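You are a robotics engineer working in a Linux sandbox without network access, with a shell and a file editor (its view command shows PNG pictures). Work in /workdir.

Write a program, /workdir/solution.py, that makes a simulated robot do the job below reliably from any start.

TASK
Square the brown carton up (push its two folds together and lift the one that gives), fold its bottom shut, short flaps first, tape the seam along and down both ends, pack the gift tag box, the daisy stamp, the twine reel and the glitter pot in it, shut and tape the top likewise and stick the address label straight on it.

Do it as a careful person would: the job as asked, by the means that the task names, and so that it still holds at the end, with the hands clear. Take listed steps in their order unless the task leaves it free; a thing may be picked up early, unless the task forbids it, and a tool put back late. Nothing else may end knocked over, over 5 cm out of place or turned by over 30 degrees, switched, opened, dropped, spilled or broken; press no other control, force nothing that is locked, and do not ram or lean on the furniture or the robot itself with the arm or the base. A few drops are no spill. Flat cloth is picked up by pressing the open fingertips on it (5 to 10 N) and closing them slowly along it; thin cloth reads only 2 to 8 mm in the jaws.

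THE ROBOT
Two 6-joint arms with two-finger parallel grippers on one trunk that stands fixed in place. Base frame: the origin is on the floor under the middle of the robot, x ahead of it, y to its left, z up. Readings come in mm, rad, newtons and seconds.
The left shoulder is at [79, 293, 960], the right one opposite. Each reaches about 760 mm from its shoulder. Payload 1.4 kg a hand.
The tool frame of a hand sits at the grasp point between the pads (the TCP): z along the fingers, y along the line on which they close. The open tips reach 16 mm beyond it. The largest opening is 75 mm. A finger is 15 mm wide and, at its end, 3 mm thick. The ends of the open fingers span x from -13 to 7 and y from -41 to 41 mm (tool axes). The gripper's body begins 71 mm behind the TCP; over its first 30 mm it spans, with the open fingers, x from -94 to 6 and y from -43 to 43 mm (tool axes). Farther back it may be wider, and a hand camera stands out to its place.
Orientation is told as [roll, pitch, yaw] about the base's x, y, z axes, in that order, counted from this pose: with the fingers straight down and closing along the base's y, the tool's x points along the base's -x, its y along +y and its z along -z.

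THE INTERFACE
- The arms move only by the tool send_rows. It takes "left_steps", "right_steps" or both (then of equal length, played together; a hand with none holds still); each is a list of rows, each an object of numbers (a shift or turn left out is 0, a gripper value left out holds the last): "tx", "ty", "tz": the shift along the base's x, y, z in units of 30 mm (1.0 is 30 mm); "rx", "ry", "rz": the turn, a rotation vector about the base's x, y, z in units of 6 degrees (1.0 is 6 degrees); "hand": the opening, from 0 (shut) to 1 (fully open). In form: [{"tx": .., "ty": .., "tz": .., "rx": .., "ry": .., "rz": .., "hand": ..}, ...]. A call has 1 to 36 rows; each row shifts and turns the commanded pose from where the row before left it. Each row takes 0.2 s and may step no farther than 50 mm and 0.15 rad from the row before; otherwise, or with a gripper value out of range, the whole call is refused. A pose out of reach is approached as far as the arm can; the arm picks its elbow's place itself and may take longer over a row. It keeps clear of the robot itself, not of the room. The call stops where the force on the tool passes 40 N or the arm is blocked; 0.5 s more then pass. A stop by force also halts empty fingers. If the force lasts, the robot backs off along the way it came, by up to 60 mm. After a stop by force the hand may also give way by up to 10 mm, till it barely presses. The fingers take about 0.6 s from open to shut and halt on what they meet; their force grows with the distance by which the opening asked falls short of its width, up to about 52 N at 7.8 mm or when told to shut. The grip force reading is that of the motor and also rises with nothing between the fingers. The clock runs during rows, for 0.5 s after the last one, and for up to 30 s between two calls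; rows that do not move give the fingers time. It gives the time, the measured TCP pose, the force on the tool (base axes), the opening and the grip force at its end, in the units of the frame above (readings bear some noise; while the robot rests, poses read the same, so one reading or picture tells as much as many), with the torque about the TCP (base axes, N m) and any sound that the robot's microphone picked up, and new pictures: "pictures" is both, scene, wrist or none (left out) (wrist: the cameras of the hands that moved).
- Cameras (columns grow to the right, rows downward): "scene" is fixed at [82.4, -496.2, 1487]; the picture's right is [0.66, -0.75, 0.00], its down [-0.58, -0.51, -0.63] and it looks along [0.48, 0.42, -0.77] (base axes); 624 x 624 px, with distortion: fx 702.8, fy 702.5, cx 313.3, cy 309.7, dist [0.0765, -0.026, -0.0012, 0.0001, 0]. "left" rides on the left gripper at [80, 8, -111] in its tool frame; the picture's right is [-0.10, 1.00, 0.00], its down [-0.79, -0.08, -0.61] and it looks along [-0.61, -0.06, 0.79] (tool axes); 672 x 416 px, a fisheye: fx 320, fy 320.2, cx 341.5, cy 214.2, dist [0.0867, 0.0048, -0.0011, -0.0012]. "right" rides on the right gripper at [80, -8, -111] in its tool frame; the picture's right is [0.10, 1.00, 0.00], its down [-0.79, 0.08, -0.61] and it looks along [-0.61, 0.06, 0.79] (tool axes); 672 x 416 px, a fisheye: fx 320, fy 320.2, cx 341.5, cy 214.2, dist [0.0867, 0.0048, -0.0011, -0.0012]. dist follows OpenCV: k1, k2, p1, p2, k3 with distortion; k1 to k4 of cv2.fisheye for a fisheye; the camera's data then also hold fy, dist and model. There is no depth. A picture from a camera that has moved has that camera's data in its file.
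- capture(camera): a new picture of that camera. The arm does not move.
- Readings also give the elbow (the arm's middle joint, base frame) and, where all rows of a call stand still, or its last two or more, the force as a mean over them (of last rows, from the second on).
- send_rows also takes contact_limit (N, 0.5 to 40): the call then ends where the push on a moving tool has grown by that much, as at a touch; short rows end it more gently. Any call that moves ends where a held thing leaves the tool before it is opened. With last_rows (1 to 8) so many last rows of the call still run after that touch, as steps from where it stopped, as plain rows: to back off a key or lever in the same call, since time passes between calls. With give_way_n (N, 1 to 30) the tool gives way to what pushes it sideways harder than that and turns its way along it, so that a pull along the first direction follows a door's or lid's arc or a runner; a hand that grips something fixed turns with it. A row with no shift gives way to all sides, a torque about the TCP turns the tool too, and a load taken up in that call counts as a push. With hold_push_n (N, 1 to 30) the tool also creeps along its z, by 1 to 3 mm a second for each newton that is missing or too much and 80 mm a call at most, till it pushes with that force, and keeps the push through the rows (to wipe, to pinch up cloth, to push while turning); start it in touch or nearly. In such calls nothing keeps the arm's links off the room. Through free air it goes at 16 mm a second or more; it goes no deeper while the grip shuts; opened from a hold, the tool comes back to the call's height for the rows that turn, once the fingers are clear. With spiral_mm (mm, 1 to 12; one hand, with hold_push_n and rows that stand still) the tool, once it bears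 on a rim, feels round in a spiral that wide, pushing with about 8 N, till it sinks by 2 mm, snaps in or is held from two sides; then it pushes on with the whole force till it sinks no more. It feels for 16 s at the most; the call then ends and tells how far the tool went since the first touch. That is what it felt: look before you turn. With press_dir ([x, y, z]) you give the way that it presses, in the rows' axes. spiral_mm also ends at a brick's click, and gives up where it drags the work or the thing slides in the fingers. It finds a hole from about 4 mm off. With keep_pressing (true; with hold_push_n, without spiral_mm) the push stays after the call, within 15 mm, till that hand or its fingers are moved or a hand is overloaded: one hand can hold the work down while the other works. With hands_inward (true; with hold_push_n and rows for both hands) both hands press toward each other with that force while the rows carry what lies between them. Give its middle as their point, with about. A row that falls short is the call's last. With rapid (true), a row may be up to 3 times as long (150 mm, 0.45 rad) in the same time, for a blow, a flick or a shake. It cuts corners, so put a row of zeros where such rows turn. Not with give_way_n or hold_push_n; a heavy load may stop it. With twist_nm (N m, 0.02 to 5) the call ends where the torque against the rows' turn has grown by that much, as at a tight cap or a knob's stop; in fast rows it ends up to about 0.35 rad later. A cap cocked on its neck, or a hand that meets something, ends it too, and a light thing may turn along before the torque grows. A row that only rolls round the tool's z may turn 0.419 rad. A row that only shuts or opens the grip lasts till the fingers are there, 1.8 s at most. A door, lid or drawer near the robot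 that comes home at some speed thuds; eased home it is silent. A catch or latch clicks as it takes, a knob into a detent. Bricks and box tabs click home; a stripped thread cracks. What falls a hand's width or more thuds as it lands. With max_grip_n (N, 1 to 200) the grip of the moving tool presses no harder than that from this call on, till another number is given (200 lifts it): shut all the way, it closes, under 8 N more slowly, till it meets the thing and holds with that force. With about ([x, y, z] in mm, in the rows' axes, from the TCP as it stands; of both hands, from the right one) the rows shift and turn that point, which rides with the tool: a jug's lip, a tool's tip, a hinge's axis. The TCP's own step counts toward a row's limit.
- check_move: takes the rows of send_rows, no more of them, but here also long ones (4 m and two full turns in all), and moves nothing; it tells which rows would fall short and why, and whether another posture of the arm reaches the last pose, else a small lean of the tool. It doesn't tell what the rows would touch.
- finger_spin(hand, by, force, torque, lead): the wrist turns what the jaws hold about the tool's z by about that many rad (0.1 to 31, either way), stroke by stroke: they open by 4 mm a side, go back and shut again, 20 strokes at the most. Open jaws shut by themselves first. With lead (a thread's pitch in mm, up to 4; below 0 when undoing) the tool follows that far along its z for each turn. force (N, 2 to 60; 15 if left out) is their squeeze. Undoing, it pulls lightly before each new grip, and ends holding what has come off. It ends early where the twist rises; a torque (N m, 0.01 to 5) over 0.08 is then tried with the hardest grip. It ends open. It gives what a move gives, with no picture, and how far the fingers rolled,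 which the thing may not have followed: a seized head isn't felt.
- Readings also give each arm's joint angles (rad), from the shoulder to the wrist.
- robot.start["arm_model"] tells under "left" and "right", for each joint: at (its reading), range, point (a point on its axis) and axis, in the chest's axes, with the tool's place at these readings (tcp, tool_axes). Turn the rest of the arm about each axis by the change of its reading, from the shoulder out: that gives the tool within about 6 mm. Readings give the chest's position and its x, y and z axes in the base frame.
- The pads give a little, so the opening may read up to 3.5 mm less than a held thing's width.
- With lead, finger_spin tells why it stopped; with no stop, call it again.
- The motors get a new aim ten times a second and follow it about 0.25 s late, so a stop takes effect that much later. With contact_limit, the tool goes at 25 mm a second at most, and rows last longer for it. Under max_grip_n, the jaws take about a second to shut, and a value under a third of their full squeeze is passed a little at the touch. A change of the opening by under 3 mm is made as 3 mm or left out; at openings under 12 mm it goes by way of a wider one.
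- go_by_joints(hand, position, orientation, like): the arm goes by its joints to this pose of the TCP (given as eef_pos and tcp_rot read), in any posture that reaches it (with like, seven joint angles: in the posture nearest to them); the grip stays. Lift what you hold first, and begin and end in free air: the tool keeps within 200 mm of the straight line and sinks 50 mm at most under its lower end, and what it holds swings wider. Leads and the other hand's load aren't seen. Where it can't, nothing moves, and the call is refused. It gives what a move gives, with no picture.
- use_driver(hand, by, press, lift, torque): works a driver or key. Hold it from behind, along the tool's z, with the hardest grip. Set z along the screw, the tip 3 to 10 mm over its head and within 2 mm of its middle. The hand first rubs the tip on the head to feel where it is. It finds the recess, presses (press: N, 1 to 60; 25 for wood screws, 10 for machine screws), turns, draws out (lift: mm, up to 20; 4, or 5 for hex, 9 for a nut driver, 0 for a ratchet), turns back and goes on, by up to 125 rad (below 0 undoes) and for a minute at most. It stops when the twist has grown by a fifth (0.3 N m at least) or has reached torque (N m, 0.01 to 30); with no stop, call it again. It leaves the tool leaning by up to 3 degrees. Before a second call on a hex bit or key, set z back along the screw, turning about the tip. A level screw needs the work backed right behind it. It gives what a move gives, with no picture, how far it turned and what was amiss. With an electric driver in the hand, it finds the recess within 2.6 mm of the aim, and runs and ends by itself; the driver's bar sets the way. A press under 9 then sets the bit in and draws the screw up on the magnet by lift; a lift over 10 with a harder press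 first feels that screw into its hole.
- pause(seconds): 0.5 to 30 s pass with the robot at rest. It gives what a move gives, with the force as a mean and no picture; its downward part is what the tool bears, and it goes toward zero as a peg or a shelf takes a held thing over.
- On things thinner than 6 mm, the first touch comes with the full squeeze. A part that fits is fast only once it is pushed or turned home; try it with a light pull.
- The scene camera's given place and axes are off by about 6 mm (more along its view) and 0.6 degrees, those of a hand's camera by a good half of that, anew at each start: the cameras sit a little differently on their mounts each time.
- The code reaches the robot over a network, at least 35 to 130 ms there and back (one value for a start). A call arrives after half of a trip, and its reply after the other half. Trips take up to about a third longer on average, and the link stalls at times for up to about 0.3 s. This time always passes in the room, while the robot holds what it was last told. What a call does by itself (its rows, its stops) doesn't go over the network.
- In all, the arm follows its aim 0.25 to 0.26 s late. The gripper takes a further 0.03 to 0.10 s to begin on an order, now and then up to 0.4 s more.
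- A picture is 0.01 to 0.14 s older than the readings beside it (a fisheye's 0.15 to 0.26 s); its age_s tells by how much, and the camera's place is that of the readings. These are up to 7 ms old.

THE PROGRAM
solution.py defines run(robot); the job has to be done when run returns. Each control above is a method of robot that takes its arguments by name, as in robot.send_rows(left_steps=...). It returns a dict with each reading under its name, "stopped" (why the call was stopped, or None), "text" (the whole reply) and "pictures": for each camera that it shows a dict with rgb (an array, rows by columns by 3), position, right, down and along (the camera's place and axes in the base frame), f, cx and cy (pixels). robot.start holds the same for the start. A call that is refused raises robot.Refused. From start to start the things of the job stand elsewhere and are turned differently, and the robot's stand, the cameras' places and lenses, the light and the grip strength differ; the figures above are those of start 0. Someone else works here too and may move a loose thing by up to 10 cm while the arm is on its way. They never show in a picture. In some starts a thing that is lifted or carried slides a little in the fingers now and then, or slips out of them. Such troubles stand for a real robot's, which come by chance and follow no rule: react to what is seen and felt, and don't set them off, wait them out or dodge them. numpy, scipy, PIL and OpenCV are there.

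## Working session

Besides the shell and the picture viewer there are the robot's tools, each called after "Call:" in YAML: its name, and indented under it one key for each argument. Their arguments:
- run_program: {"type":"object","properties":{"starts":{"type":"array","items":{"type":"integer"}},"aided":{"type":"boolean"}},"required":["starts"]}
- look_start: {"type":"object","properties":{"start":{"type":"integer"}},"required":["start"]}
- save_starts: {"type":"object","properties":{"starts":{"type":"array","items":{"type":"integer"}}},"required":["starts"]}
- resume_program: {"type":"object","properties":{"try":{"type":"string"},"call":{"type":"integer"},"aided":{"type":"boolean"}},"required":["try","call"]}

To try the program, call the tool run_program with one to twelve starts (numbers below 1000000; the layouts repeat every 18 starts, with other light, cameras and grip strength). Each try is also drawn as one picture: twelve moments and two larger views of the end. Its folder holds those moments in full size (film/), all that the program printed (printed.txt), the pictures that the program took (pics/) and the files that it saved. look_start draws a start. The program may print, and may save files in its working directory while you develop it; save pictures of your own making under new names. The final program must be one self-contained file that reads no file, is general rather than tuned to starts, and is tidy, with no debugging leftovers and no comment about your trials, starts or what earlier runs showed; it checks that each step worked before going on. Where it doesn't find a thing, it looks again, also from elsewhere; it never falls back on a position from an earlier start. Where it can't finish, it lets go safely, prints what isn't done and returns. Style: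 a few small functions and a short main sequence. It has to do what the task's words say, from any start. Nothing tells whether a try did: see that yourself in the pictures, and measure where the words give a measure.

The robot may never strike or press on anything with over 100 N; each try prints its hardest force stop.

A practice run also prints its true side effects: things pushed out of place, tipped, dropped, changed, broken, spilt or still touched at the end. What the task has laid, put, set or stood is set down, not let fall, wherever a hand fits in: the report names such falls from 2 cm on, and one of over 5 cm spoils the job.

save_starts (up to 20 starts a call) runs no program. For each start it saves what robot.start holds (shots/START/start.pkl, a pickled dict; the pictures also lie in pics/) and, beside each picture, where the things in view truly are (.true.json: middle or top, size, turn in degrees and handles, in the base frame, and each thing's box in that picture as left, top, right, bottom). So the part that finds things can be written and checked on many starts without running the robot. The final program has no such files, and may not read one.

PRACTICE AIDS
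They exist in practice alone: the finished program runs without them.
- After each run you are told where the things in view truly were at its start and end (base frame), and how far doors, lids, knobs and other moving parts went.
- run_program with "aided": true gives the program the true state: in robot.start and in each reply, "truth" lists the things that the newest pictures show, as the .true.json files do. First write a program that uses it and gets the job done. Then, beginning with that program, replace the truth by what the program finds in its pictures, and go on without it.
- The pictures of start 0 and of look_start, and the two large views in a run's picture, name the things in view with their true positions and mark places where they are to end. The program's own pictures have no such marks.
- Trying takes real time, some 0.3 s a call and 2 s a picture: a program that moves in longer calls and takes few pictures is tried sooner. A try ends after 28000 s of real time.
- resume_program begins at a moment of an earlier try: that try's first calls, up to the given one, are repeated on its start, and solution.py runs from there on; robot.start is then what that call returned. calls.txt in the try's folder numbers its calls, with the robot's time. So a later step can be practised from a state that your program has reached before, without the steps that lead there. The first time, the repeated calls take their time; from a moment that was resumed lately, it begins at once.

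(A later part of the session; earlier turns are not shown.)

```bash
cd /workdir; cat src/c_rig.py src/f_a_model.py src/f_b_see.py
```

```text
# ---------------------------------------------------------------- moving

def row(A, B, opening):
    step = [*(B[:3, 3] - A[:3, 3]) / 30, *np.degrees(rotvec(B[:3, :3] @ A[:3, :3].T)) / 6, opening]
    return dict(zip(("tx", "ty", "tz", "rx", "ry", "rz", "hand"), map(float, step)))


def with_push(goal):
    return goal if isinstance(goal, tuple) else (goal, np.zeros(3))


class Rig:
    """The robot with both arms, and what it knows of the room."""

    def __init__(self, robot):
        self.robot = robot
        self.left, self.right = self.arms = Arm("left"), Arm("right")
        self.mat = self.scene_camera = self.carton = None
        self.places, self.packed, self.sounds = {}, {}, ""
        self.least, self.gains = -2.5, 1
        self.take(robot.start)

    def take(self, reply):
        self.reply = reply
        self.sounds += "".join(line for line in reply["text"].splitlines() if line.startswith("heard:"))
        for arm in self.arms:
            arm.read(reply)

    def expect(self, fact, otherwise):
        if not fact:
            raise Trouble(otherwise)

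    def adopt(self, arm, merit, mark, path):
        """The path of a plan, if it leaves room enough."""
        note("plan", arm.side, round(merit, 1), round(mark, 1))
        if mark < self.least:
            raise Trouble(f"the {arm.side} hand cannot get at its work")
        return path

    def choose(self, arm, paths, things, opening, cost=0, but=()):
        return self.adopt(arm, *best(arm, paths, self.fixtures(*things, but=but), opening, cost))

    def either(self, plans):
        """The arm that has the better plan, and its path."""
        arm = max(plans, key=lambda arm: plans[arm][0])
        return arm, self.adopt(arm, *plans[arm])

    def play(self, tracks, **options):
        """Sends poses, one a row, for one or both arms. Returns why it was stopped, if it was."""
        rows = {arm: [] for arm in tracks}
        for poses in zip(*tracks.values()):
            n = int(np.max([gap(arm.aim, T) / vec(48, 8.3) for arm, T in zip(tracks, poses)])) + 1
            for arm, T in zip(tracks, poses):
                rows[arm] += [row(between(arm.aim, T, k / n), between(arm.aim, T, (k + 1) / n), arm.opening) for k in range(n)]
                arm.aim = T
        for first in range(0, len(rows[arm]), 36):
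            self.take(self.robot.send_rows(**{arm.side + "_steps": rows[arm][first:first + 36] for arm in tracks}, **options))
            if self.reply["stopped"]:
                note("STOPPED", self.reply["stopped"])
                for arm in self.arms:
                    arm.push = np.zeros(3)
                    arm.accept()
                    arm.aim = arm.reading
                return self.reply["stopped"]
        return None

    def follow(self, paths, speed=30, **options):
        """Moves arms through true poses, each alone or with the force to push with, at speed mm a row."""
        tracks = {arm: [] for arm in paths}
        for goals in zip(*[map(with_push, path) for path in paths.values()]):
            far = np.max([(*gap(arm.goal, T), np.linalg.norm(push - arm.push)) for arm, (T, push) in zip(paths, goals)], axis=0)
            n = int(max(far[0] / speed, far[1] / min(speed / 3, 6.5), far[2] / 3)) + 1
            for arm, (T, push) in zip(paths, goals):
                start, before = arm.goal, arm.push
                tracks[arm] += [arm.command(between(start, T, k / n), before + (push - before) * k / n) for k in range(1, n + 1)]
        return self.play(tracks, **options)

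    def go(self, paths, speed=30, **options):
        """Like follow, where a stop means that something went wrong."""
        stopped = self.follow(paths, speed, **options)
        self.expect(not stopped, f"a hand was stopped: {stopped}")

    def move(self, goals, speed=30, within=None):
        """Moves hands through free air, and goes on correcting till they are within so many mm."""
        for _ in range(4):
            self.go({arm: [T] for arm, T in goals.items()}, speed)
            for arm in goals:
                arm.accept()
            if not within or all(gap(arm.goal, T)[0] < within for arm, T in goals.items()):
                break

    def work(self, paths, speed=10, within=5, most=7, helper=None):
        """Follows paths of (pose, push) against a resistance. Each push but the helper's is mended by up to so many newtons as its hand lags."""
        extras = {arm: np.zeros(3) for arm in paths}
        for goals in zip(*paths.values()):
            for attempt in range(3):
                stopped = self.follow({arm: [(T, push + extras[arm])] for arm, (T, push) in zip(paths, goals)}, speed)
                self.expect(attempt < 2 or not stopped, f"a hand was stopped at work: {stopped}")
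                lags = {arm: arm.lag() for arm in paths if arm is not helper}
                for arm, (_, more) in lags.items():
                    extras[arm] = (extras[arm] + 0.8 * more) / max(np.linalg.norm(extras[arm] + 0.8 * more) / most, 1) * (not stopped)
                if not stopped and all(np.linalg.norm(short) < within for short, _ in lags.values()):
                    break
            brief(self, *[x for arm in paths for x in (arm.side[0], arm.lag()[0], arm.push)])

    def other(self, arm):
        return self.arms[arm is self.left]

    def fixtures(self, *things, but=()):
        """The blocks of the room, with these further ones."""
        return [part for name, T in self.places.items() if name not in but for part in blocks_of(name, T)] + list(things)

    def around(self, arm, *things):
        """All that an arm has to keep clear of on its way: the room, the carton, the other arm and these blocks."""
        return self.fixtures(*arm_blocks(self.other(arm)), *(self.carton.blocks() if self.carton else ()), *things)

    def travel(self, arm, goal, things=(), speed=40, within=None):
        """Takes a hand to a pose by a clear way."""
        q, path = arm.joints(arm.goal)[0], []
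        for via in route(arm, goal, self.around(arm, *things)):
            count = int(np.abs(via - q).max() / 0.04) + 1
            poses = arm.frames(q + (via - q) * np.linspace(0, 1, count + 1)[1:, None])[-1]
            for T, following in zip(poses, [*poses[1:], None]):
                far = following is None or gap(path[-1] if path else arm.goal, following) / vec(speed, 6.5)
                if np.max(far) >= 1:
                    path.append(T)
            q = via
        self.go({arm: path}, speed)
        arm.accept()
        if within and gap(arm.goal, goal)[0] > within:
            self.move({arm: goal}, within=within)

    def grip(self, openings, rows=3, **options):
        for arm, opening in openings.items():
            arm.opening = opening
        self.play({arm: [arm.aim] * rows for arm in openings}, **options)

    def wait(self, seconds):
        self.take(self.robot.pause(seconds=seconds))

    def park(self, *arms):
        self.move({arm: pose((270, -arm.sign * 300, 1010), turn(Y, -15) @ DOWN) for arm in arms}, speed=45)

    def rest(self, *arms):
        """Takes hands out of the way: to the clear place that lies farthest to their own side."""
        outs = np.arange(100, -21, -10)
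        for arm in arms:
            poses = pose(arm.base, turn(Z, -arm.sign * outs)) @ pose((220, 0, 70), turn(Y, -20) @ DOWN)
            rooms = room_left(arm, arm.joints(poses)[0], self.around(arm))
            goal = poses[np.argmax(np.minimum(rooms, 30) - np.abs(outs - 70 - 30 * arm.sign) / 100)]
            if not within(arm.goal, goal, 30, 10):
                self.travel(arm, goal)

    def look(self, arm=None):
        """A picture of the scene camera or of a hand's camera, with the arms marked in it."""
        if arm is None:
            view = View(self.robot.capture(camera="scene")["pictures"]["scene"], self.scene_camera, self.gains)
        else:
            self.wait(0.5)
            view = View(self.robot.capture(camera=arm.side)["pictures"][arm.side], gains=arm.gains)
            view.T = arm.camera(view, arm.reading)
        for each in self.arms:
            centres, radii = balls(each, each.joints(each.now())[0], each.width / 75)
            apart = np.linalg.norm(centres - view.T[:3, 3], axis=1) > 3 * radii + 45
            view.cover(centres[apart], radii[apart] + (1 if each is arm else 5))
        return view


class Rehearsal(Rig):
    """A copy of the rig that only imagines its moves, and keeps the worst mark of its plans."""

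    def __init__(self, rig, least):
        vars(self).update(copy.deepcopy({**vars(rig), "robot": None, "reply": None}), least=least, worst=99)

    def adopt(self, arm, merit, mark, path):
        self.worst = min(self.worst, mark)
        return super().adopt(arm, merit, mark, path)

    def follow(self, paths, *_, **__):
        for arm, path in paths.items():
            arm.goal = with_push(path[-1])[0]

    def move(self, goals, *_, **__):
        self.follow({arm: [T] for arm, T in goals.items()})

    def travel(self, arm, goal, things=(), **_):
        route(arm, goal, self.around(arm, *things))
        arm.goal = goal

    def skip(self, *_, **__):
        pass

    work = follow
    play = wait = expect = skip


def rehearsed(rig, options, step, enough=1.5):
    """The first of the options with which a step goes well in thought, or else the one with which it goes best."""
    least, chosen = rig.least + 1, None
    for option in options:
        trial = Rehearsal(rig, least)
        try:
            step(trial, option)
        except Trouble:
            continue
        least, chosen = trial.worst, option
        if least > enough:
            break
    if chosen is None:
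        raise Trouble("there is no place where the hands can do the work")
    note("rehearsed", step.__name__, [k for k, option in enumerate(options) if option is chosen], round(least, 1))
    return chosen


# ---------------------------------------------------------------- the carton

HALF = vec(78.5, 108.5, 51)
BOARD, FLAP, SLOT, TOP = 3.5, 76.0, 6.0, 53.0
PANELS = list(itertools.product(("short", "long"), (1, -1)))


class Carton:
    """The opened carton. Its frame sits in the middle: x across the seam, y along it, z to the end that is worked on."""

    def __init__(self, T, shear=0.0, folds=None):
        self.T, self.shear = T, shear
        self.folds = folds or {(kind, side, end): 0.0 for kind, side in PANELS for end in (1, -1)}

    def moved(self, T=None, shear=None):
        return Carton(self.T if T is None else T, self.shear if shear is None else shear, dict(self.folds))

    def wall(self, kind, side):
        """A wall's frame: x along it, y out of its outer face, z to the end that is worked on."""
        slant = turn(Z, self.shear)
        if kind == "short":
            return self.T @ pose(side * (HALF[1] - BOARD / 2) * Y, slant @ turn(Z, 90 - 90 * side))
        return self.T @ pose(slant @ X * side * (HALF[0] - BOARD / 2), turn(Z, -90 * side))

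    def flap(self, kind, side, angle=None, end=1):
        """A flap's frame: x along its crease, y out of its outer face, z to its free edge."""
        crease = pose((HALF[2] - 4 * (kind == "short")) * Z, turn(X, self.folds[kind, side, end] if angle is None else angle))
        return self.wall(kind, side) @ pose(R=turn(Y, 90 - 90 * end)) @ crease

    def blocks(self, but=()):
        parts = []
        for kind, side in PANELS:
            wall = vec(HALF[0], BOARD / 2, HALF[2] - 4) if kind == "short" else vec(HALF[1], BOARD / 2, HALF[2])
            parts.append(block(self.wall(kind, side), -wall, wall))
            parts += [block(self.flap(kind, side, end=end), (SLOT - wall[0], -BOARD / 2, 0), (wall[0] - SLOT, BOARD / 2, FLAP))
                      for end in (1, -1) if (kind, side, end) not in but]
        return parts


def lying(front, shear):
    """The carton on its side, given the place of the wall that lies on the mat."""
    return Carton(front @ pose(BOARD / 2 * Z, turn(Y, -90)) @ pose(turn(Z, shear) @ X * (HALF[0] - BOARD / 2)), shear)


def underside(carton):
    """The place of the wall on which a lying carton rests."""
    return carton.T @ inv(lying(np.eye(4), carton.shear).T)


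# ---------------------------------------------------------------- seeing the carton

def hidden(eye, points, blocks):
    """Whether the line from the eye to each point passes through a block."""
    found = np.zeros(len(points), bool)
    for T, half in blocks:
        start = apply(T, eye)
        ends = (np.stack([-half, half])[:, None] - start) / (apply(T, points) - start + 1e-9)
        found |= ends.min(0).max(1) < np.minimum(ends.max(0).min(1), 1)
    return found


def outline(view, blocks):
    """Points on the visible rims of blocks: each one's block, its place in that block, the way out of it, and whether only the room lies beyond."""
    eye, marks = view.T[:3, 3], []
    for k, (T, half) in enumerate(blocks):
        for axis, signs in itertools.product(np.nonzero(half > 10)[0], ((1, 1), (1, -1), (-1, 1), (-1, -1))):
            corner = np.insert(signs, axis, 0)
            if (corner * apply(T, eye) > half).sum() == 1:
                for local in corner * half + np.arange(4 - half[axis], half[axis] - 3, 7)[:, None] * np.eye(3)[axis]:
                    out = unit(np.cross(T[axis, :3], apply(inv(T), local) - eye))
                    marks.append((k, local, out * np.sign(out @ (corner @ T[:3, :3]))))
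    owners, places, outs = map(np.array, zip(*marks))
    points = on_blocks(blocks, owners, places)
    seen = ~hidden(eye, points + 0.3 * outs + 3 * unit(eye - points), blocks)
    return owners[seen], places[seen], outs[seen], ~hidden(eye, 2 * (points + 2.5 * outs) - eye, blocks)[seen]


def on_blocks(blocks, owners, places):
    frames = inv(np.array([T for T, _ in blocks], float))[owners]
    return np.einsum("nij,nj->ni", frames[:, :3, :3], places) + frames[:, :3, 3]


def varied(carton, x):
    """The carton shifted by x[0:2], turned by x[2], sheared by x[3] and with its upper flaps bent by x[4:8]."""
    middle = carton.T[:3, 3]
    slant = (turn(Z, carton.shear + x[3]) - turn(Z, carton.shear)) @ X * (HALF[0] - BOARD / 2)
    other = carton.moved(pose(middle + (*x[:2], 0), turn(Z, x[2])) @ pose(-middle) @ carton.T @ pose(slant), carton.shear + x[3])
    for (kind, side), more in zip(PANELS, x[4:]):
        other.folds[kind, side, 1] += more
    return other


def search_carton(view, carton, reach, turns, shears):
    """The carton at that place nearby where its outline parts brown from the rest best."""
    kind = cv2.blur((2 * tan(view) - 1) * view.clear, (3, 3))
    shifts = vec(*itertools.product(np.arange(-reach, reach + 1, 6), np.arange(-reach, reach + 1, 6), [0]))
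    options = []
    for turned, shear in itertools.product(turns, shears):
        blocks = varied(carton, (0, 0, turned, shear - carton.shear)).blocks()
        owners, places, outs, outer = outline(view, blocks)
        points, outs = on_blocks(blocks, owners, places)[outer][::2] + shifts[:, None], outs[outer][::2]
        scores = (view.sample(kind, points - 5 * outs) - view.sample(kind, points + 5 * outs)).mean(1) - np.linalg.norm(shifts, axis=1) / 1000
        options.append((scores.max() - abs(turned) / 300, (*shifts[scores.argmax(), :2], turned, shear - carton.shear)))
    return varied(carton, max(options)[1])


def find_edges(view, tones, carton, reach):
    """For the points of the outline that no arm hides: their blocks, places, ways out, the strongest edge near each, its weight, and which are outer ones."""
    blocks = carton.blocks()
    owners, places, outs, outer = outline(view, blocks)
    points, across = on_blocks(blocks, owners, places), np.arange(-reach - 1.5, reach + 1.6, 0.5)
    along = unit(np.cross(outs, points - view.T[:3, 3]))[:, None, None] * vec(-3, -1, 1, 3)[:, None]
    patch = points[:, None, None] + outs[:, None, None] * across[:, None, None] + along
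    colours = view.sample(tones, patch).mean(2)
    steps = np.linalg.norm(colours[:, 6:] - colours[:, :-6], axis=2)
    top = (steps * (1 - 0.5 * (across[3:-3] / reach) ** 2)).argmax(1)
    weights = np.clip(steps[np.arange(len(top)), top] / 0.3, 0, 1) * (top > 0) * (top < steps.shape[1] - 1)
    seen = view.sample(view.clear, patch).min((1, 2)) > 0.5
    return [part[seen] for part in (owners, places, outs, points + across[3:-3][top, None] * outs, weights, outer)]


def tones_of(view):
    """Brightness and two colour differences, in which an edge counts the same in light and in shade."""
    r, g, b = np.log(cv2.split(cv2.GaussianBlur(view.rgb.astype(np.float32), (0, 0), 0.7) + 12))
    return np.dstack([0.2 * (r + g + b), r - g, (r + g) / 2 - b])


def fit_carton(view, carton):
    """Fits the carton to the edges in a picture. Returns it, and how much of its outline was found and how much was missed."""
    x, tones = np.zeros(8), tones_of(view)
    spread = vec(20, 20, 10, 4, *[6 if carton.folds[kind, side, 1] < 70 else 0.01 for kind, side in PANELS])
    for reach in (9, 7, 5, 3, 3):
        owners, places, outs, found, weights, outer = find_edges(view, tones, varied(carton, x), reach)

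        def misses(x):
            return np.r_[weights * (0.6 + 0.4 * outer) * ((on_blocks(varied(carton, x).blocks(), owners, places) - found) * outs).sum(1), 2 * x / spread]

        fit = least_squares(misses, x, lambda x: np.column_stack([misses(x + 0.2 * e) for e in np.eye(8)]) / 0.2 - misses(x)[:, None] / 0.2,
                            loss="soft_l1", f_scale=0.7, x_scale=spread, max_nfev=6)
        x = fit.x
    good = (np.abs(fit.fun[:-8]) < 1.5 * weights) & (weights > 0.25)
    return varied(carton, x), good[outer].sum(), (~good)[outer].sum()


def flap_angle(view, carton, kind, side):
    """The angle of an upper flap at which the carton's edges show best."""
    tones, options = tones_of(view), []
    for angle in range(-12, 136, 3):
        trial = carton.moved()
        trial.folds[kind, side, 1] = angle
        options.append(((find_edges(view, tones, trial, 2.5)[4] - 0.3).sum() - abs(angle - carton.folds[kind, side, 1]) / 15, angle))
    return max(options)[1]


def sight_carton(view, carton, shears=None):
    """The carton as a picture shows it, sought first where it was and then all around. None, if it does not show well."""
    fits = []
    for reach, turns in ((18, (-6, 0, 6)), (114, range(-36, 37, 6))):
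        fits.append(fit_carton(view, search_carton(view, carton, reach, turns, shears or [carton.shear])))
        fitted, found, missed = max(fits, key=lambda fit: fit[1] - fit[2])
        note("  fit", reach, *fits[-1][1:])
        if found > 50 + 4 * missed:
            break
    return carton.moved(fitted.T, fitted.shear) if found > 45 + 1.4 * missed else None


def locate(rig, flaps=(), shears=None):
    """Measures where the carton is, and how these flaps stand. If an arm is in the way, the free hands go aside first."""
    if rig.robot is None:
        return
    for aside in (False, True):
        rig.rest(*[arm for arm in rig.arms if aside and arm.taken_at is None])
        view = rig.look()
        seen = sight_carton(view, rig.carton, shears)
        if seen and (aside or view.sample(view.clear, apply(seen.T, HALF * vec(*itertools.product((-1, 0, 1), repeat=3)))[None]).mean() > 0.6 + 0.2 * bool(flaps)):
            break
    rig.expect(seen, "the carton is not to be seen as it should stand")
    for kind, side in flaps:
        seen.folds[kind, side, 1] = flap_angle(view, seen, kind, side)
    located(rig, view, seen)
    vars(rig.carton).update(vars(seen))


def glance(rig):
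    """Measures the carton without moving an arm, if enough of it shows."""
    view = rig.robot and rig.look()
    seen = view and sight_carton(view, rig.carton)
    if seen:
        located(rig, view, seen)
        vars(rig.carton).update(vars(seen))


def approach(rig, plans, within_mm=2):
    """Takes hands to the first poses of their plans, and makes sure that the carton has not been moved meanwhile."""
    for arm, plan in plans.items():
        rig.travel(arm, plan[0], within=within_mm)
    seen = rig.robot and sight_carton(rig.look(), rig.carton)
    note("approach", seen and gap(seen.T, rig.carton.T))
    rig.expect(not seen or within(seen.T, rig.carton.T, 12, 6), "the carton was moved")
```

```bash
cd /workdir; cat src/f_c_fold.py src/y_job.py src/z_run.py
```

```text
# ---------------------------------------------------------------- working the carton

def drag_flat(rig, goal):
    """Presses open fingertips on the flat carton and draws it to a place."""
    carton = rig.carton
    yaws, leans = vec(*itertools.product(range(0, 360, 15), range(0, 51, 10))).T
    fronts = slide(underside(carton), goal, (0, 0, 0.25, 0.5, 0.75, 1, 1))
    paths = fronts @ touch(vec([0, -75, 60], *[[0, -75, 7]] * 5, [0, -75, 60]), Z, (turn(Z, yaws) @ turn(Y, leans) @ DOWN)[:, None])[0]
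    arm, plan = rig.either({arm: best(arm, paths, rig.fixtures(), 1, leans / 10 + weakness(arm, paths[:, 1], 12)) for arm in rig.arms})
    rig.grip({arm: 1})
    approach(rig, {arm: plan})
    rig.move({arm: plan[1]}, speed=10)
    rig.work({arm: [(T, -12 * Z) for T in plan[1:-1]]}, most=5)
    arm.accept()
    rig.move({arm: pose(50 * Z) @ arm.goal}, speed=15)
    carton.T = lying(goal, carton.shear).T


def plan_opening(rig, angles):
    """The ways of a hand at each fold as the carton opens by these angles, and the places of the wall that stays on the mat."""
    (left, right), front = rig.arms, underside(rig.carton)
    late = np.interp(np.maximum.accumulate(angles), (47, 97), (0, 1))
    fronts = front @ pose(-60 * late[:, None] * Y)
    folds = (fronts @ pose((0, -105, BOARD), turn(X, -angles)) @ pose(-153.5 * Y))[:, :3, 3]
    tips = folds - np.r_[16, 14, np.full(11, 8), 20, 35][:, None] * front[:3, 1] + np.r_[45, np.interp(angles[1:], (2, 60), (-6, -10))][:, None] * Z
    leans, yaws, more, overs = vec(*itertools.product(range(-20, 61, 5), range(-30, 31, 10), (0, 15), (10, 18))).T[..., None]
    paths = tip_at(tips, front[:3, :3] @ turn(Y, -leans - more * late) @ turn(X, -overs) @ facing(-Z, Y) @ turn(Z, yaws))
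    costs = (np.abs(leans) + np.abs(yaws) + more)[:, 0] / 5 + 2 * weakness(right, paths[:, 4], 25, front[:3, 1])
    plans = {right: rig.choose(right, paths, [], 0, costs)}
    stops = (fronts @ pose(vec([0, 118, 55], [0, 113, 4], *[[0, 106, 15 * (share > 0)] for share in late[2:]])))[:, :3, 3]
    leans, unders, yaws = vec(*itertools.product(range(5, 51, 5), range(15, 41, 5), range(-45, 46, 15))).T[..., None]
    paths = tip_at(stops, front[:3, :3] @ turn(X, -18 * late) @ turn(Y, -leans) @ turn(X, -unders) @ facing(-Z, -X) @ turn(Z, yaws))
    costs = (np.abs(leans - 15) + 2 * np.abs(unders - 30) + np.abs(yaws))[:, 0] / 5 + 2 * weakness(left, paths[:, 4], 22, front[:3, 1])
    plans[left] = rig.choose(left, paths, lying(fronts, angles - 90).blocks(), 0, costs)
    return plans, fronts


def open_up(rig):
    """Pushes the two folds of the flat carton together and raises the one that gives."""
    angles = vec(2, 2, 2, 3, 5, 12, 24, 35, 48, 62, 78, 97, 70, 45, 25)
    (left, right), (plans, fronts) = rig.arms, plan_opening(rig, angles)
    inward = fronts[0, :3, 1]
    most = min(arm.strength(arm.joints(plans[arm][4])[0], inward) + 4 * (arm is left) for arm in rig.arms)
    note("strength", *[arm.strength(arm.joints(plans[arm][4])[0], inward).round() for arm in rig.arms])
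    rig.adopt(right, 0, (most - 18.5) / 2, None)
    pushes = np.minimum(vec(0, 0, 4, 14, 25, 25, 21, 12, 6, 3, 2, 2, 0, 0, 0), most)[:, None]
    forces = {right: pushes * (fronts[0, :3, :3] @ turn(X, -angles / 3) @ Y), left: -(0.9 * pushes + 1) * inward - 7 * (pushes > 5) * Z - 7 * (pushes == 4) * Z}

    def advance(steps, speed):
        rig.go({arm: list(zip(plans[arm][steps], forces[arm][steps])) for arm in rig.arms}, speed)
        brief(rig, "open", left.force, right.force, "%.1f" % np.linalg.norm(apply(left.now(), TIP) - apply(right.now(), TIP)))
        return np.linalg.norm(apply(left.now(), TIP) - apply(right.now(), TIP))

    rig.grip({left: 0, right: 0})
    approach(rig, plans, None)
    rig.move({arm: plans[arm][1] for arm in rig.arms}, speed=15, within=1.5)
    rig.go({left: [(plans[left][2], forces[left][2])]}, speed=5)
    advance([2, 3], 4)
    for _ in range(3):
        opened = advance([4] * 15, 4) - advance([5] * 8 + [6], 4) > 4
        if opened:
            break
    for steps, speed in (([7, 8], 4), ([9, 10, 11], 6), ([12, 13, 14], 15)) if opened else (([4, 3, 2, 1], 6),):
        advance(steps, speed)
    rig.move({arm: pose(40 * Z - 25 * arm.sign * inward) @ arm.goal for arm in rig.arms})
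    rig.expect(opened, "the carton's folds did not give")
    rig.carton = lying(fronts[-1], -50)


def stand_up(rig, goal):
    """Takes the lying carton by its upper flap, draws its far lower edge to the goal while raising it, and rolls it upright over that edge."""
    carton = rig.carton
    edge = pose((inv(carton.T) @ carton.flap("long", -1, end=-1) @ pose(FLAP * Z * (carton.folds["long", -1, -1] < 45)))[:3, 3])
    tilts, lifts = vec(0, 0, 0, 12, 25, 38, 50, 61, 72, 72, 81, 90, 90, 90), vec(0, 0, 0, 0, 0, 3, 7, 10, 12, 0, 0, 0, 0, 0)
    start = carton.T @ edge @ pose(R=turn(Y, 90))
    stages = carton.moved(pose(lifts[:, None] * Z) @ slide(start, goal @ edge, np.minimum(tilts / 72, 1)) @ pose(R=turn(Y, tilts - 90)) @ inv(edge))
    paths, costs = [], []
    for first, last, along, yaw, roll in itertools.product((-15, -25, -35, -45), (-4, 4, 12), (-40, 0, 40), range(-50, 51, 10), (0, 180)):
        flaps = stages.flap("long", 1, np.interp(tilts, (0, 72, 90), (first, -6, last)))
        flaps[:3] = pose(vec([-45, 0, 8], [-10, 0, -0.5 * abs(first)], [0, 0, 0]) @ start[:3, :3].T) @ flaps[:3]
        flaps[-1] = flaps[-1] @ pose((0, 0, 55))
        paths.append(flaps @ pose((along, 0, 42), turn(Y, yaw) @ turn(X, 180) @ turn(Z, roll)))
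        costs.append((abs(first) + last + abs(along) / 2 + abs(yaw) / 2) / 12)
    blocks, openings = rig.fixtures(*stages.blocks(but=[("long", 1, 1)])), np.r_[0.8, 0.8, np.zeros(10), 0.6, 0.6]
    arm, plan = rig.either({arm: best(arm, np.array(paths), blocks, openings, np.array(costs)) for arm in rig.arms})
    rig.rest(rig.other(arm))
    pinch(rig, {arm: plan}, 0.8, 3)
    rig.go({arm: plan[3:9]}, speed=12)
    brief(rig, "raised", arm.lag()[0])
    rig.go({arm: [(T, -2 * Z) for T in plan[9:-1]]}, speed=10)
    brief(rig, "stood", arm.lag()[0])
    carton.T = goal
    release(rig, {arm: plan[-1]}, 0.6)


def pinches(rig, arm, stages, kind, side):
    """A plan to take an upright flap from above, to keep hold of it through the carton's stages, and to let go."""
    paths, costs = [], []
    middle = 0 if kind == "short" else side * arm.sign * 55
    bends = (0, -7, -14) if np.any(np.greater(stages.shear, 20)) else (0,)
    for bend, height, along, yaw, roll in itertools.product(bends, (52, 62), (-30, -15, 0, 15, 30), range(-60, 61, 10), (0, 180)):
        grips = stages.flap(kind, side, bend * np.clip(stages.shear / 40, 0, 1)) @ pose((middle + along, 0, height), turn(Y, yaw) @ turn(X, 180) @ turn(Z, roll))
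        grips[[0, -1]] = lifted(grips[[0, -1]])
        paths.append(grips)
        costs.append((abs(along) + abs(yaw) / 2 - 2 * bend + height) / 12)
    openings = np.r_[0.5, 0.5, np.zeros(len(grips) - 4), 0.5, 0.5]
    return best(arm, np.array(paths), rig.fixtures(*stages.blocks(but=[(kind, side, 1)])), openings, np.array(costs))


def pinch(rig, plans, opening=0.5, steps=2):
    """Takes hold of flaps as the first poses of each hand's plan tell."""
    rig.grip({arm: opening for arm in plans})
    approach(rig, plans)
    rig.go({arm: plan[1:steps] for arm, plan in plans.items()}, speed=10)
    rig.grip({arm: 0 for arm in plans}, rows=5)
    note("pinched", [arm.width for arm in plans])
    rig.expect(all(1 < arm.width < 8 for arm in plans), "the fingers missed the flap")
    for arm in plans:
        arm.taken_at = arm.goal


def release(rig, goals, opening=0.5):
    """Ends all pushing, opens the hands and takes them to these poses."""
    rig.go({arm: [arm.goal] for arm in goals})
    for arm in goals:
        arm.unload()
    rig.grip({arm: opening for arm in goals})
    rig.move(goals, speed=15, within=6)


def square(rig, spot, over=57):
    """Takes both short flaps, bends the carton past square so that it stays square, and sets it on the spot."""
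    carton = rig.carton
    shears = np.r_[[carton.shear] * 2, np.linspace(carton.shear, over, 7), over / 2, 0, 0, 0]
    places = slide(carton.T @ pose(R=turn(Z, carton.shear / 2)), spot, np.r_[0, 0, 0, 0.4, 0.8, np.ones(8)]) @ pose(R=turn(Z, -shears / 2))
    places[:, 2, 3] += np.r_[0, 0, np.full(9, 10), -3, -3]
    plans = {arm: rig.adopt(arm, *pinches(rig, arm, carton.moved(places, shears), "short", -arm.sign)) for arm in rig.arms}
    pinch(rig, plans)
    rig.go({arm: plan[2:9] for arm, plan in plans.items()}, speed=12)
    rig.go({arm: plan[9:-1] for arm, plan in plans.items()}, speed=12)
    carton.T, carton.shear = spot, 0.0
    release(rig, {arm: plan[-1] for arm, plan in plans.items()})


def hold(rig, arms, flaps, spot):
    """The one of these hands that does it best pinches one of these flaps. Returns it, and its way to draw the carton to the spot."""
    stages = rig.carton.moved(slide(rig.carton.T, spot, (0, 0, 0.25, 0.5, 0.75, 1, 1)))
    arm, plan = rig.either({arm: max([pinches(rig, arm, stages, *flap) for flap in flaps], key=lambda plan: plan[0]) for arm in arms})
    rig.rest(rig.other(arm))
    pinch(rig, {arm: plan})
    return arm, plan


def shift(rig, spot):
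    """Draws the carton to a spot by one of its upright flaps."""
    if not within(rig.carton.T, spot, 12, 4):
        arm, plan = hold(rig, rig.arms, [flap for flap in PANELS if rig.carton.folds[(*flap, 1)] < 20], spot)
        rig.go({arm: plan[2:-1]}, speed=12)
        rig.work({arm: [(plan[-2], np.zeros(3))]}, most=2)
        rig.carton.T = spot
        release(rig, {arm: plan[-1]})


def sweep(rig, arm, kind, side, angles, things, radius=58):
    """The best way for shut fingers to come to a flap, to sweep it through these angles and to draw back."""
    frames, options = rig.carton.flap(kind, side, angles), []
    stages = rig.carton.moved()
    stages.folds[kind, side, 1] = angles + 2
    for along in (0, -20, 20) if kind == "short" else (0,):
        points = (frames @ pose(vec([along, 20, radius + 15], *[[along, 2, radius]] * (len(angles) - 2), [along, 22, radius])))[:, :3, 3]
        poses, slopes = touch(points, frames[:, :3, 1], DOWNWARD[:, None])
        rises = -DOWNWARD[..., 2] @ frames[:, :3, 2].T
        poses[..., :3, 3] += (np.maximum(-slopes, 0) * (FLAP - radius) / np.maximum(rises, 0.3))[..., None] * frames[:, :3, 1]
        costs = abs(along) / 100 + 12 * np.maximum(np.interp(angles, (40, 80), (0.25, 0.1)) - slopes, 0)
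        options.append(smoothest(arm, poses, rig.fixtures(*stages.blocks(), *things), 0, costs))
        if options[-1][1] > 2:
            break
    return rig.adopt(arm, *max(options, key=lambda option: option[0]))


def bend(rig, kind, side):
    """Pinches a flap, bends it part of the way down and lets its crease set."""
    carton, first = rig.carton, rig.carton.folds[kind, side, 1]
    angles, folded = vec(first, first, 20, 40, 56, 32, 32), carton.moved()
    folded.folds[kind, side, 1] = angles
    places = list(itertools.product(range(-60, 61, 30) if kind == "long" else range(-40, 41, 20), range(-50, 51, 10)))
    places += [(end * 92, end * yaw) for end in (1, -1) for yaw in range(0, 91, 10) if kind == "long"]
    grips = np.array([pose((along, 0, 61), turn(Y, yaw) @ turn(X, 180) @ turn(Z, roll)) for along, yaw in places for roll in (0, 180)])
    paths = carton.flap(kind, side, angles) @ grips[:, None] @ pose(-np.r_[45, np.zeros(5), 45][:, None] * Z)
    blocks = rig.fixtures(*folded.blocks(but=[(kind, side, 1)]))
    costs = np.abs(grips[:, 0, 3]) / 10 * (kind == "short")
    arm, plan = rig.either({arm: best(arm, paths, blocks, np.r_[0.45, 0.45, 0, 0, 0, 0.35, 0.35], costs) for arm in rig.arms})
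    rig.rest(rig.other(arm))
    pinch(rig, {arm: plan}, 0.45)
    arm.point = apply(inv(plan[1]) @ carton.flap(kind, side), (0, 0, 0))
    rig.go({arm: [(T, -6 * Z) for T in plan[1:5]]}, speed=12)
    rig.wait(6)
    snap(rig, "bent")
    rig.go({arm: [(plan[5], -4 * Z)]}, speed=12)
    carton.folds[kind, side, 1] = 32
    release(rig, {arm: plan[-1]}, 0.35)


def fold_short(rig, side):
    """Sweeps a short flap down into the carton and lets its crease set, while the other hand holds the carton."""
    carton, arm, other = rig.carton, rig.arms[side < 0], rig.arms[side > 0]
    _, holding = hold(rig, [other], [("short", -side)] if carton.folds["short", -side, 1] < 20 else [("long", 1), ("long", -1)], carton.T)
    first = carton.folds["short", side, 1]
    angles = np.r_[first, np.linspace(first, 150, 10 - int(first // 15)), 112, 90]
    plan = sweep(rig, arm, "short", side, angles, arm_blocks(other))
    rig.grip({arm: 0})
    rig.travel(arm, plan[0], within=2)
    pushes = -carton.flap("short", side, angles)[:, :3, 1] * np.interp(angles - first, (0, 15 + first, 90), (0, 3.5, 4.5))[:, None]
    backing = 2 * carton.wall("short", side)[:3, 1] * (first < 20) - pushes * (1, 1, 0) - 13 * Z
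    rig.work({arm: list(zip(plan, pushes))[1:-2], other: [(other.goal, push) for push in backing[1:-2]]}, within=7, helper=other)
    rig.wait(5)
    snap(rig, "folded")
    rig.go({arm: plan[-2:], other: [other.goal] * 2}, speed=12)
    carton.folds["short", side, 1] = 88
    rig.rest(arm)
    release(rig, {other: holding[-1]})


def press_long(rig):
    """Presses both long flaps down together, a hand on each, so that the carton stays where it is, and lets their creases set."""
    carton, paths = rig.carton, {}
    rig.grip({arm: 0 for arm in rig.arms})
    for arm in rig.arms:
        first = carton.folds["long", -arm.sign, 1]
        angles = np.r_[first - 4, np.linspace(first - 2, 90, 5), 70, 52]
        plan = sweep(rig, arm, "long", -arm.sign, angles, [block(carton.T, (0, -400, TOP + 15), (400 * arm.sign, 400, 600))])
        approach(rig, {arm: plan})
        paths[arm] = list(zip(plan, -carton.flap("long", -arm.sign, angles)[:, :3, 1] * (0.6, 0.6, 1) * vec(0, 0, 3, 6, 8, 10, 0, 0)[:, None]))
    rig.work({arm: path[1:-2] for arm, path in paths.items()}, most=3)
    rig.wait(6)
    snap(rig, "pressed")
    rig.go({arm: path[-2:] for arm, path in paths.items()}, speed=12)
    carton.folds["long", 1, 1] = carton.folds["long", -1, 1] = 52
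    rig.rest(*rig.arms)


def press_top(rig, arm, places, press, things):
    """Presses shut fingertips on the taped top, at one of the places (x, y, cost) where they are clear of these things."""
    axes = ORIENTATIONS[touch(Z, Z, ORIENTATIONS)[1] > 0.3]
    points = places[:, None, None] * (1, 1, 0) + (TOP + vec(35, 0))[:, None] * Z
    paths = touch(apply(rig.carton.T, points), Z, axes[:, None])[0].reshape(-1, 2, 4, 4)
    plan = rig.choose(arm, paths, things + rig.carton.blocks(), 0, np.repeat(places[:, 2], len(axes)) + weakness(arm, paths[:, -1], press))
    rig.grip({arm: 0})
    rig.travel(arm, plan[0], within=2)
    rig.go({arm: [plan[1], (plan[1], -press * Z)]}, speed=10)


def lift_off(rig, arm):
    rig.go({arm: [arm.goal, pose(45 * Z) @ arm.goal]}, speed=15)
    rig.rest(arm)


def tip_over(rig, spot):
    """Takes the carton between two fingertips and tips it on to its right side. The right hand lets it down and slips out."""
    (left, right), carton = rig.arms, rig.carton
    tilts = vec(0, 0, 0, 0, 10, 20, 30, 40, 50, 60, 70, 76, 82, 87, 90, 90)
    levels = slide(carton.T, spot, np.minimum(tilts / 60, 1))
    frames = levels @ pose(R=turn(Y, -tilts))
    frames[:, 2, 3] = TABLE + (HALF[2] + FLAP) * np.cos(np.radians(tilts)) + HALF[0] * np.sin(np.radians(tilts))
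    stages, normals = carton.moved(frames), frames[:, :3, 0]
    outs, squeezes = HALF[0] + np.r_[30, 6, np.zeros(13), 30], np.r_[0, 0, 0, np.full(7, 6), 5, 4, 4, 4, 4, 0]
    points = frames[:, :3, 3] + 18 * frames[:, :3, 2]
    tips = points - (outs + 3)[:, None] * normals
    tips[-5:] = (frames[-5:] @ pose((-HALF[0], 0, TOP)))[:, :3, 3] + vec(32, 30, 12, -15, -40)[:, None] * spot[:3, 0]
    tips[-5:, 2] = TABLE + vec(24, 7, 6, 6, 15)
    paths, costs = [], []
    for first, least, yaw, side in itertools.product((10, 20, 30), (8, 13, 18), range(-50, 51, 10), (1, -1)):
        dips = np.interp(tilts, (20, 60, 70, 76, 82), (first, least, least, 22, 32))
        paths.append(tip_at(tips, levels[:, :3, :3] @ turn(Z, yaw) @ turn(Y, dips) @ facing(X, side * Y)))
        costs.append(abs(yaw) / 15 + first / 20 + least / 2)
    plans = {right: rig.choose(right, np.array(paths), carton.moved(np.concatenate([frames[:9], pose(999 * Z) @ frames[9:]])).blocks(), 0, np.array(costs))}
    poses, slopes = touch(points + outs[:, None] * normals, normals, DOWNWARD[:, None])
    plans[left] = rig.adopt(left, *smoothest(left, poses, rig.fixtures(*stages.blocks()), 0, 10 * np.maximum(0.2 - slopes, 0), 3))
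    rig.grip({left: 0, right: 0})
    approach(rig, plans)
    rig.move({arm: plan[1] for arm, plan in plans.items()}, speed=12, within=2)
    forces = {left: -squeezes[:, None] * normals, right: (squeezes * np.interp(tilts, (70, 82), (1, 0)))[:, None] * normals}
    for k in range(2, len(tilts)):
        rig.go({arm: [(plan[k], forces[arm][k])] for arm, plan in plans.items()}, speed=10)
        brief(rig, tilts[k], *[arm.lag()[0] for arm in rig.arms])
    carton.T = frames[-1] @ pose(R=turn(X, 180))
    carton.folds = {(kind, side, -end): angle for (kind, side, end), angle in carton.folds.items()}
    rig.rest(right, left)


# ---------------------------------------------------------------- the job

def spots(rig, ideal, heading_at, height, outline=box(-78, 78, -108, 108), count=14):
    """Free places on the table for the carton, unlike each other, those nearest to an ideal place and heading first."""
    places = apply(rig.mat, [(x, y, 0) for x in range(-170, 101, 10) for y in range(-150, 201, 10)])
    turns = vec(0, -12, 12, -24, 24)
    poses = pose(places[:, None], turn(Z, vec(*map(heading_at, places))[:, None] + turns)).reshape(-1, 4, 4)
    rim = np.concatenate([np.linspace(a, b, 6, endpoint=False) for a, b in zip(outline, np.roll(outline, 1, 0))])
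    points = rim @ np.swapaxes(poses[:, :3, :2], 1, 2) + poses[:, None, :3, 3] + 15 * Z
    inside = apply(inv(rig.mat), points)[..., 0] - TABLE_EDGE
    free = (inside.min(1) > -30) & (inside[:, 3::6].min(1) > 8) & (distances(points, rig.fixtures(but=["table"])).min(1) > 25)
    costs = (np.linalg.norm(places[:, :2] - ideal, axis=1)[:, None] / 40 + np.abs(turns) / 12).ravel()
    chosen = []
    for T in poses[free][np.argsort(costs[free])]:
        if len(chosen) < count and not any(within(T, other, 35, 10) for other in chosen):
            chosen.append(T)
    return [pose(height * Z) @ T for T in chosen]


def near_arm(rig):
    return min(rig.arms, key=lambda arm: np.linalg.norm(arm.base - apply(rig.mat, -150 * X)))


def folding_spots(rig, height):
    arm = near_arm(rig)
    return spots(rig, (400, -80 * arm.sign), lambda place: arm.bearing(place) - 20 * arm.sign, height)


def standing_spots(rig):
    return [T @ pose(R=turn(Z, -rig.carton.shear / 3)) for T in folding_spots(rig, HALF[2] + FLAP)]


def survey(rig):
    """Finds the things of the job, with the arms out of the way."""
    mat = rig.mat
    rig.places = {"table": mat, "room": mat, "trunk": np.eye(4), "leaflet": mat @ pose(160 * X, turn(Y, 42)),
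                  "gun": mat @ pose((0, -320, 29)), "feeder": mat @ pose((70, 310, 75)), "tray": mat @ pose((-105, 320, 0))}
    rig.rest(*rig.arms)
    rig.places["leaflet"] = find_leaflet(rig.look(), mat)
    for name in ("gun", "feeder", "tray", *GOODS):
        rig.places.setdefault(name, rig.places["tray"] @ pose(4 * Z, turn(Z, 90)))
        seek(rig, name)
    rig.places["label"], rig.gun_home = rig.places["feeder"], rig.places["gun"]
    rig.carton = lying(mat @ pose((-55, 60, 0)), -88)


def seek(rig, name):
    """Finds a thing with the scene camera, or else with a hand's camera from above."""
    if not find(rig, name):
        poses = pose(rig.places[name][:3, 3], DOWNWARD) @ pose((30, 0, -160))
        arm, plan = rig.either({arm: best(arm, poses[:, None], rig.around(arm), 1, 20 * DOWNWARD[:, 2, 2]) for arm in rig.arms})
        rig.travel(arm, plan[0])
        rig.expect(find(rig, name, arm), f"the {name} was not found")
        rig.rest(arm)


def erect(rig):
    def trial(rig, front):
        rig.carton = lying(front, -88)
        open_up(rig)
        stand_up(rig, standing_spots(rig)[0])

    locate(rig, shears=[rig.carton.shear, -88])
    if rig.carton.shear < -75:
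        front = underside(rig.carton)
        others = spots(rig, (410, -210), lambda _: heading(rig.mat) / 4, 0, box(-127, 127, -180, 180))
        goal = rehearsed(rig, [front] + [T @ pose(75 * Y) for T in others], trial, 0.1)
        if goal is not front:
            drag_flat(rig, goal)
            locate(rig)
        open_up(rig)
        locate(rig, shears=range(-85, -20, 8))
        rig.expect(rig.carton.shear > -75, "the carton did not open")


def stand(rig):
    locate(rig)
    if abs(rig.carton.T[2, 2]) < 0.5:
        stand_up(rig, rehearsed(rig, standing_spots(rig), stand_up))


def fold_both_shorts(rig):
    """Folds the short flaps that are still up, the far hand's first."""
    for side in (near_arm(rig).sign, -near_arm(rig).sign):
        if rig.carton.folds["short", side, 1] < 20 and not rig.packed:
            bend(rig, "short", side)
            locate(rig, [("short", side)])
        if rig.carton.folds["short", side, 1] < 76:
            fold_short(rig, side)
            locate(rig, [("short", side)])
            rig.expect(rig.carton.folds["short", side, 1] >= 76, "a short flap sprang back")


def square_up(rig):
    def trial(rig, spot):
        square(rig, spot)
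        fold_both_shorts(rig)

    locate(rig, shears=[rig.carton.shear + more for more in (0, -12, 12)])
    if abs(rig.carton.shear) > 5:
        square(rig, rehearsed(rig, folding_spots(rig, HALF[2] + FLAP), trial))
        locate(rig, shears=range(-24, 17, 8))
        rig.expect(abs(rig.carton.shear) < 5, "the carton did not stay square")


def fold_shorts(rig):
    def trial(rig, spot):
        shift(rig, spot)
        fold_both_shorts(rig)

    locate(rig)
    options = folding_spots(rig, rig.carton.T[2, 3] - TABLE)
    shift(rig, rehearsed(rig, [rig.carton.T] * within(rig.carton.T, options[0], 80, 30) + options, trial))
    locate(rig)
    fold_both_shorts(rig)


def ready_gun(rig):
    """Turns the lying gun, unless the hand can take it for work as it is."""
    if plan_work_grip(rig, rig.places["gun"])[1] < 0:
        swing_gun(rig, *gun_berths(rig))
        rig.rest(rig.right)
        seek(rig, "gun")


def fold_both_longs(rig):
    for side in (1, -1):
        if rig.carton.folds["long", side, 1] < 22:
            bend(rig, "long", side)
            locate(rig, [("long", side)])
    press_long(rig)


def run_tape(rig):
    lift_gun(rig)
    tape(rig)
    put_back(rig, rig.right)
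    rig.rest(rig.right)


def fold_longs(rig):
    def trial(rig, spot):
        shift(rig, spot)
        rig.carton.T = spot
        fold_both_longs(rig)
        run_tape(rig)
        if rig.packed:
            lay_label(rig)

    locate(rig)
    if min(rig.carton.folds["long", side, 1] for side in (1, -1)) < 20:
        shift(rig, rehearsed(rig, spots(rig, (455, -120), lambda place: rig.right.bearing(place) + 27, rig.carton.T[2, 3] - TABLE), trial, 0.8))
        locate(rig)
    fold_both_longs(rig)
    locate(rig, [("long", 1), ("long", -1)])
    rig.expect(min(rig.carton.folds["long", side, 1] for side in (1, -1)) > 40, "a long flap sprang back")


def taped(rig):
    """Whether the seam shows tape from end to end."""
    view = rig.look()
    seam = view.sample(np.float32(coloured(view, (15, 45), (0.62, 1))), apply(rig.carton.T, [[(x, y, TOP) for x in (-10, 10)] for y in range(-95, 96, 10)]))
    note("taped", seam.mean())
    return seam.mean() > 0.7


def tape_end(rig):
    ready_gun(rig)
    locate(rig)
    run_tape(rig)
    locate(rig)
    rig.expect(rig.robot is None or taped(rig), "the tape does not cover the seam")


def upright(rig, spot):
    stand_up(rig, flat_pose(*spot[:2, 3], heading(spot) + 180, TABLE + TOP))
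    rig.carton.T = rig.carton.T @ pose(R=turn(Z, 180))


def turn_over(rig):
    def trial(rig, spot):
        tip_over(rig, spot)
        upright(rig, spot)

    locate(rig)
    if rig.carton.folds["long", 1, 1] > 45:
        rig.turning_spot = rehearsed(rig, spots(rig, (470, -90), lambda place: rig.right.bearing(place) + 42, 78, box(-60, 135, -108, 108)), trial, 0.5)
        tip_over(rig, rig.turning_spot)
        locate(rig)
    if abs(rig.carton.T[2, 2]) < 0.5:
        upright(rig, rig.turning_spot)


def pack_goods(rig):
    def trial(rig, spot):
        shift(rig, spot)
        for name in [name for name in GOODS if name not in rig.packed]:
            pack(rig, near_arm(rig), name)

    arm = near_arm(rig)
    locate(rig)
    if not rig.packed:
        shift(rig, rehearsed(rig, spots(rig, (425, -215 * arm.sign), arm.bearing, TOP), trial, 0.8))
    for name in [name for name in GOODS if name not in rig.packed]:
        locate(rig)
        find(rig, name)
        pack(rig, arm, name)


def return_gun(rig):
    offsets = list(itertools.product((0, -15, 15), (0, -15, 15), (0, -12, 12)))
    swing_gun(rig, np.array([rig.gun_home @ flat_pose(*offset, 0) for offset in offsets]), np.abs(offsets).sum(1) / 5)
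    rig.rest(rig.right)
    seek(rig, "gun")
    rig.expect(within(rig.places["gun"], rig.gun_home, 40, 24), "the tape gun is not back in its place")


def stick_label(rig):
    locate(rig)
    seek(rig, "feeder")
    lay_label(rig)
    locate(rig)
    rig.places["label"] = rig.carton.T @ LABEL_PLACE
    rig.expect(find(rig, "label", reach=60), "the label is not on the carton")
    note("label at", apply(inv(rig.carton.T), rig.places["label"][:3, 3]), heading(inv(rig.carton.T) @ rig.places["label"]))
    smooth_down(rig, rig.places.pop("label"))
    snap(rig, "labelled")


STEPS = [("measure the cameras and arms", calibrate), ("find the things", survey), ("open the carton", erect), ("stand it up", stand),
         ("square it", square_up), ("fold the bottom's short flaps", fold_shorts), ("ready the tape gun", ready_gun),
         ("fold the bottom's long flaps", fold_longs), ("tape the bottom", tape_end), ("turn the carton over", turn_over),
         ("pack the goods", pack_goods), ("fold the top's short flaps", fold_shorts), ("fold the top's long flaps", fold_longs),
         ("tape the top", tape_end), ("stick the label on", stick_label), ("put the tape gun back", return_gun)]


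def withdraw(rig):
    """Sets down what the hands hold, lets go and takes the arms out of the way."""
    for arm in rig.arms:
        try:
            arm.accept()
            if arm.load and arm.width > 10:
                put_back(rig, arm)
            elif arm.load:
                rig.places[arm.load] = pose((arm.goal - arm.taken_at)[:3, 3] * (1, 1, 0)) @ arm.taken_at @ inv(arm.grip)
            arm.unload()
            rig.grip({arm: min(arm.width / 75 + 0.3, 1)}, max_grip_n=200)
            if rig.places:
                rig.move({arm: lifted(arm.goal)}, speed=15)
                rig.rest(arm)
        except Trouble as trouble:
            print(f"The {arm.side} arm could not withdraw: {trouble}.")


def persist(rig, step, tries=3):
    """Does a step, and begins it anew if something goes wrong. Tells whether it was done."""
    for _ in range(tries):
        try:
            step(rig)
            return True
        except Trouble as trouble:
            print(f"Trouble: {trouble}.")
            troubled(rig, trouble)
            withdraw(rig)
    return False


def run(robot):
    rig = Rig(robot)
    for k, (_, step) in enumerate(STEPS):
        if not persist(rig, step):
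            print("Not done:", ", ".join(words for words, _ in STEPS[k:]) + ".")
            return
    print("The carton is packed, taped and labelled.")
```

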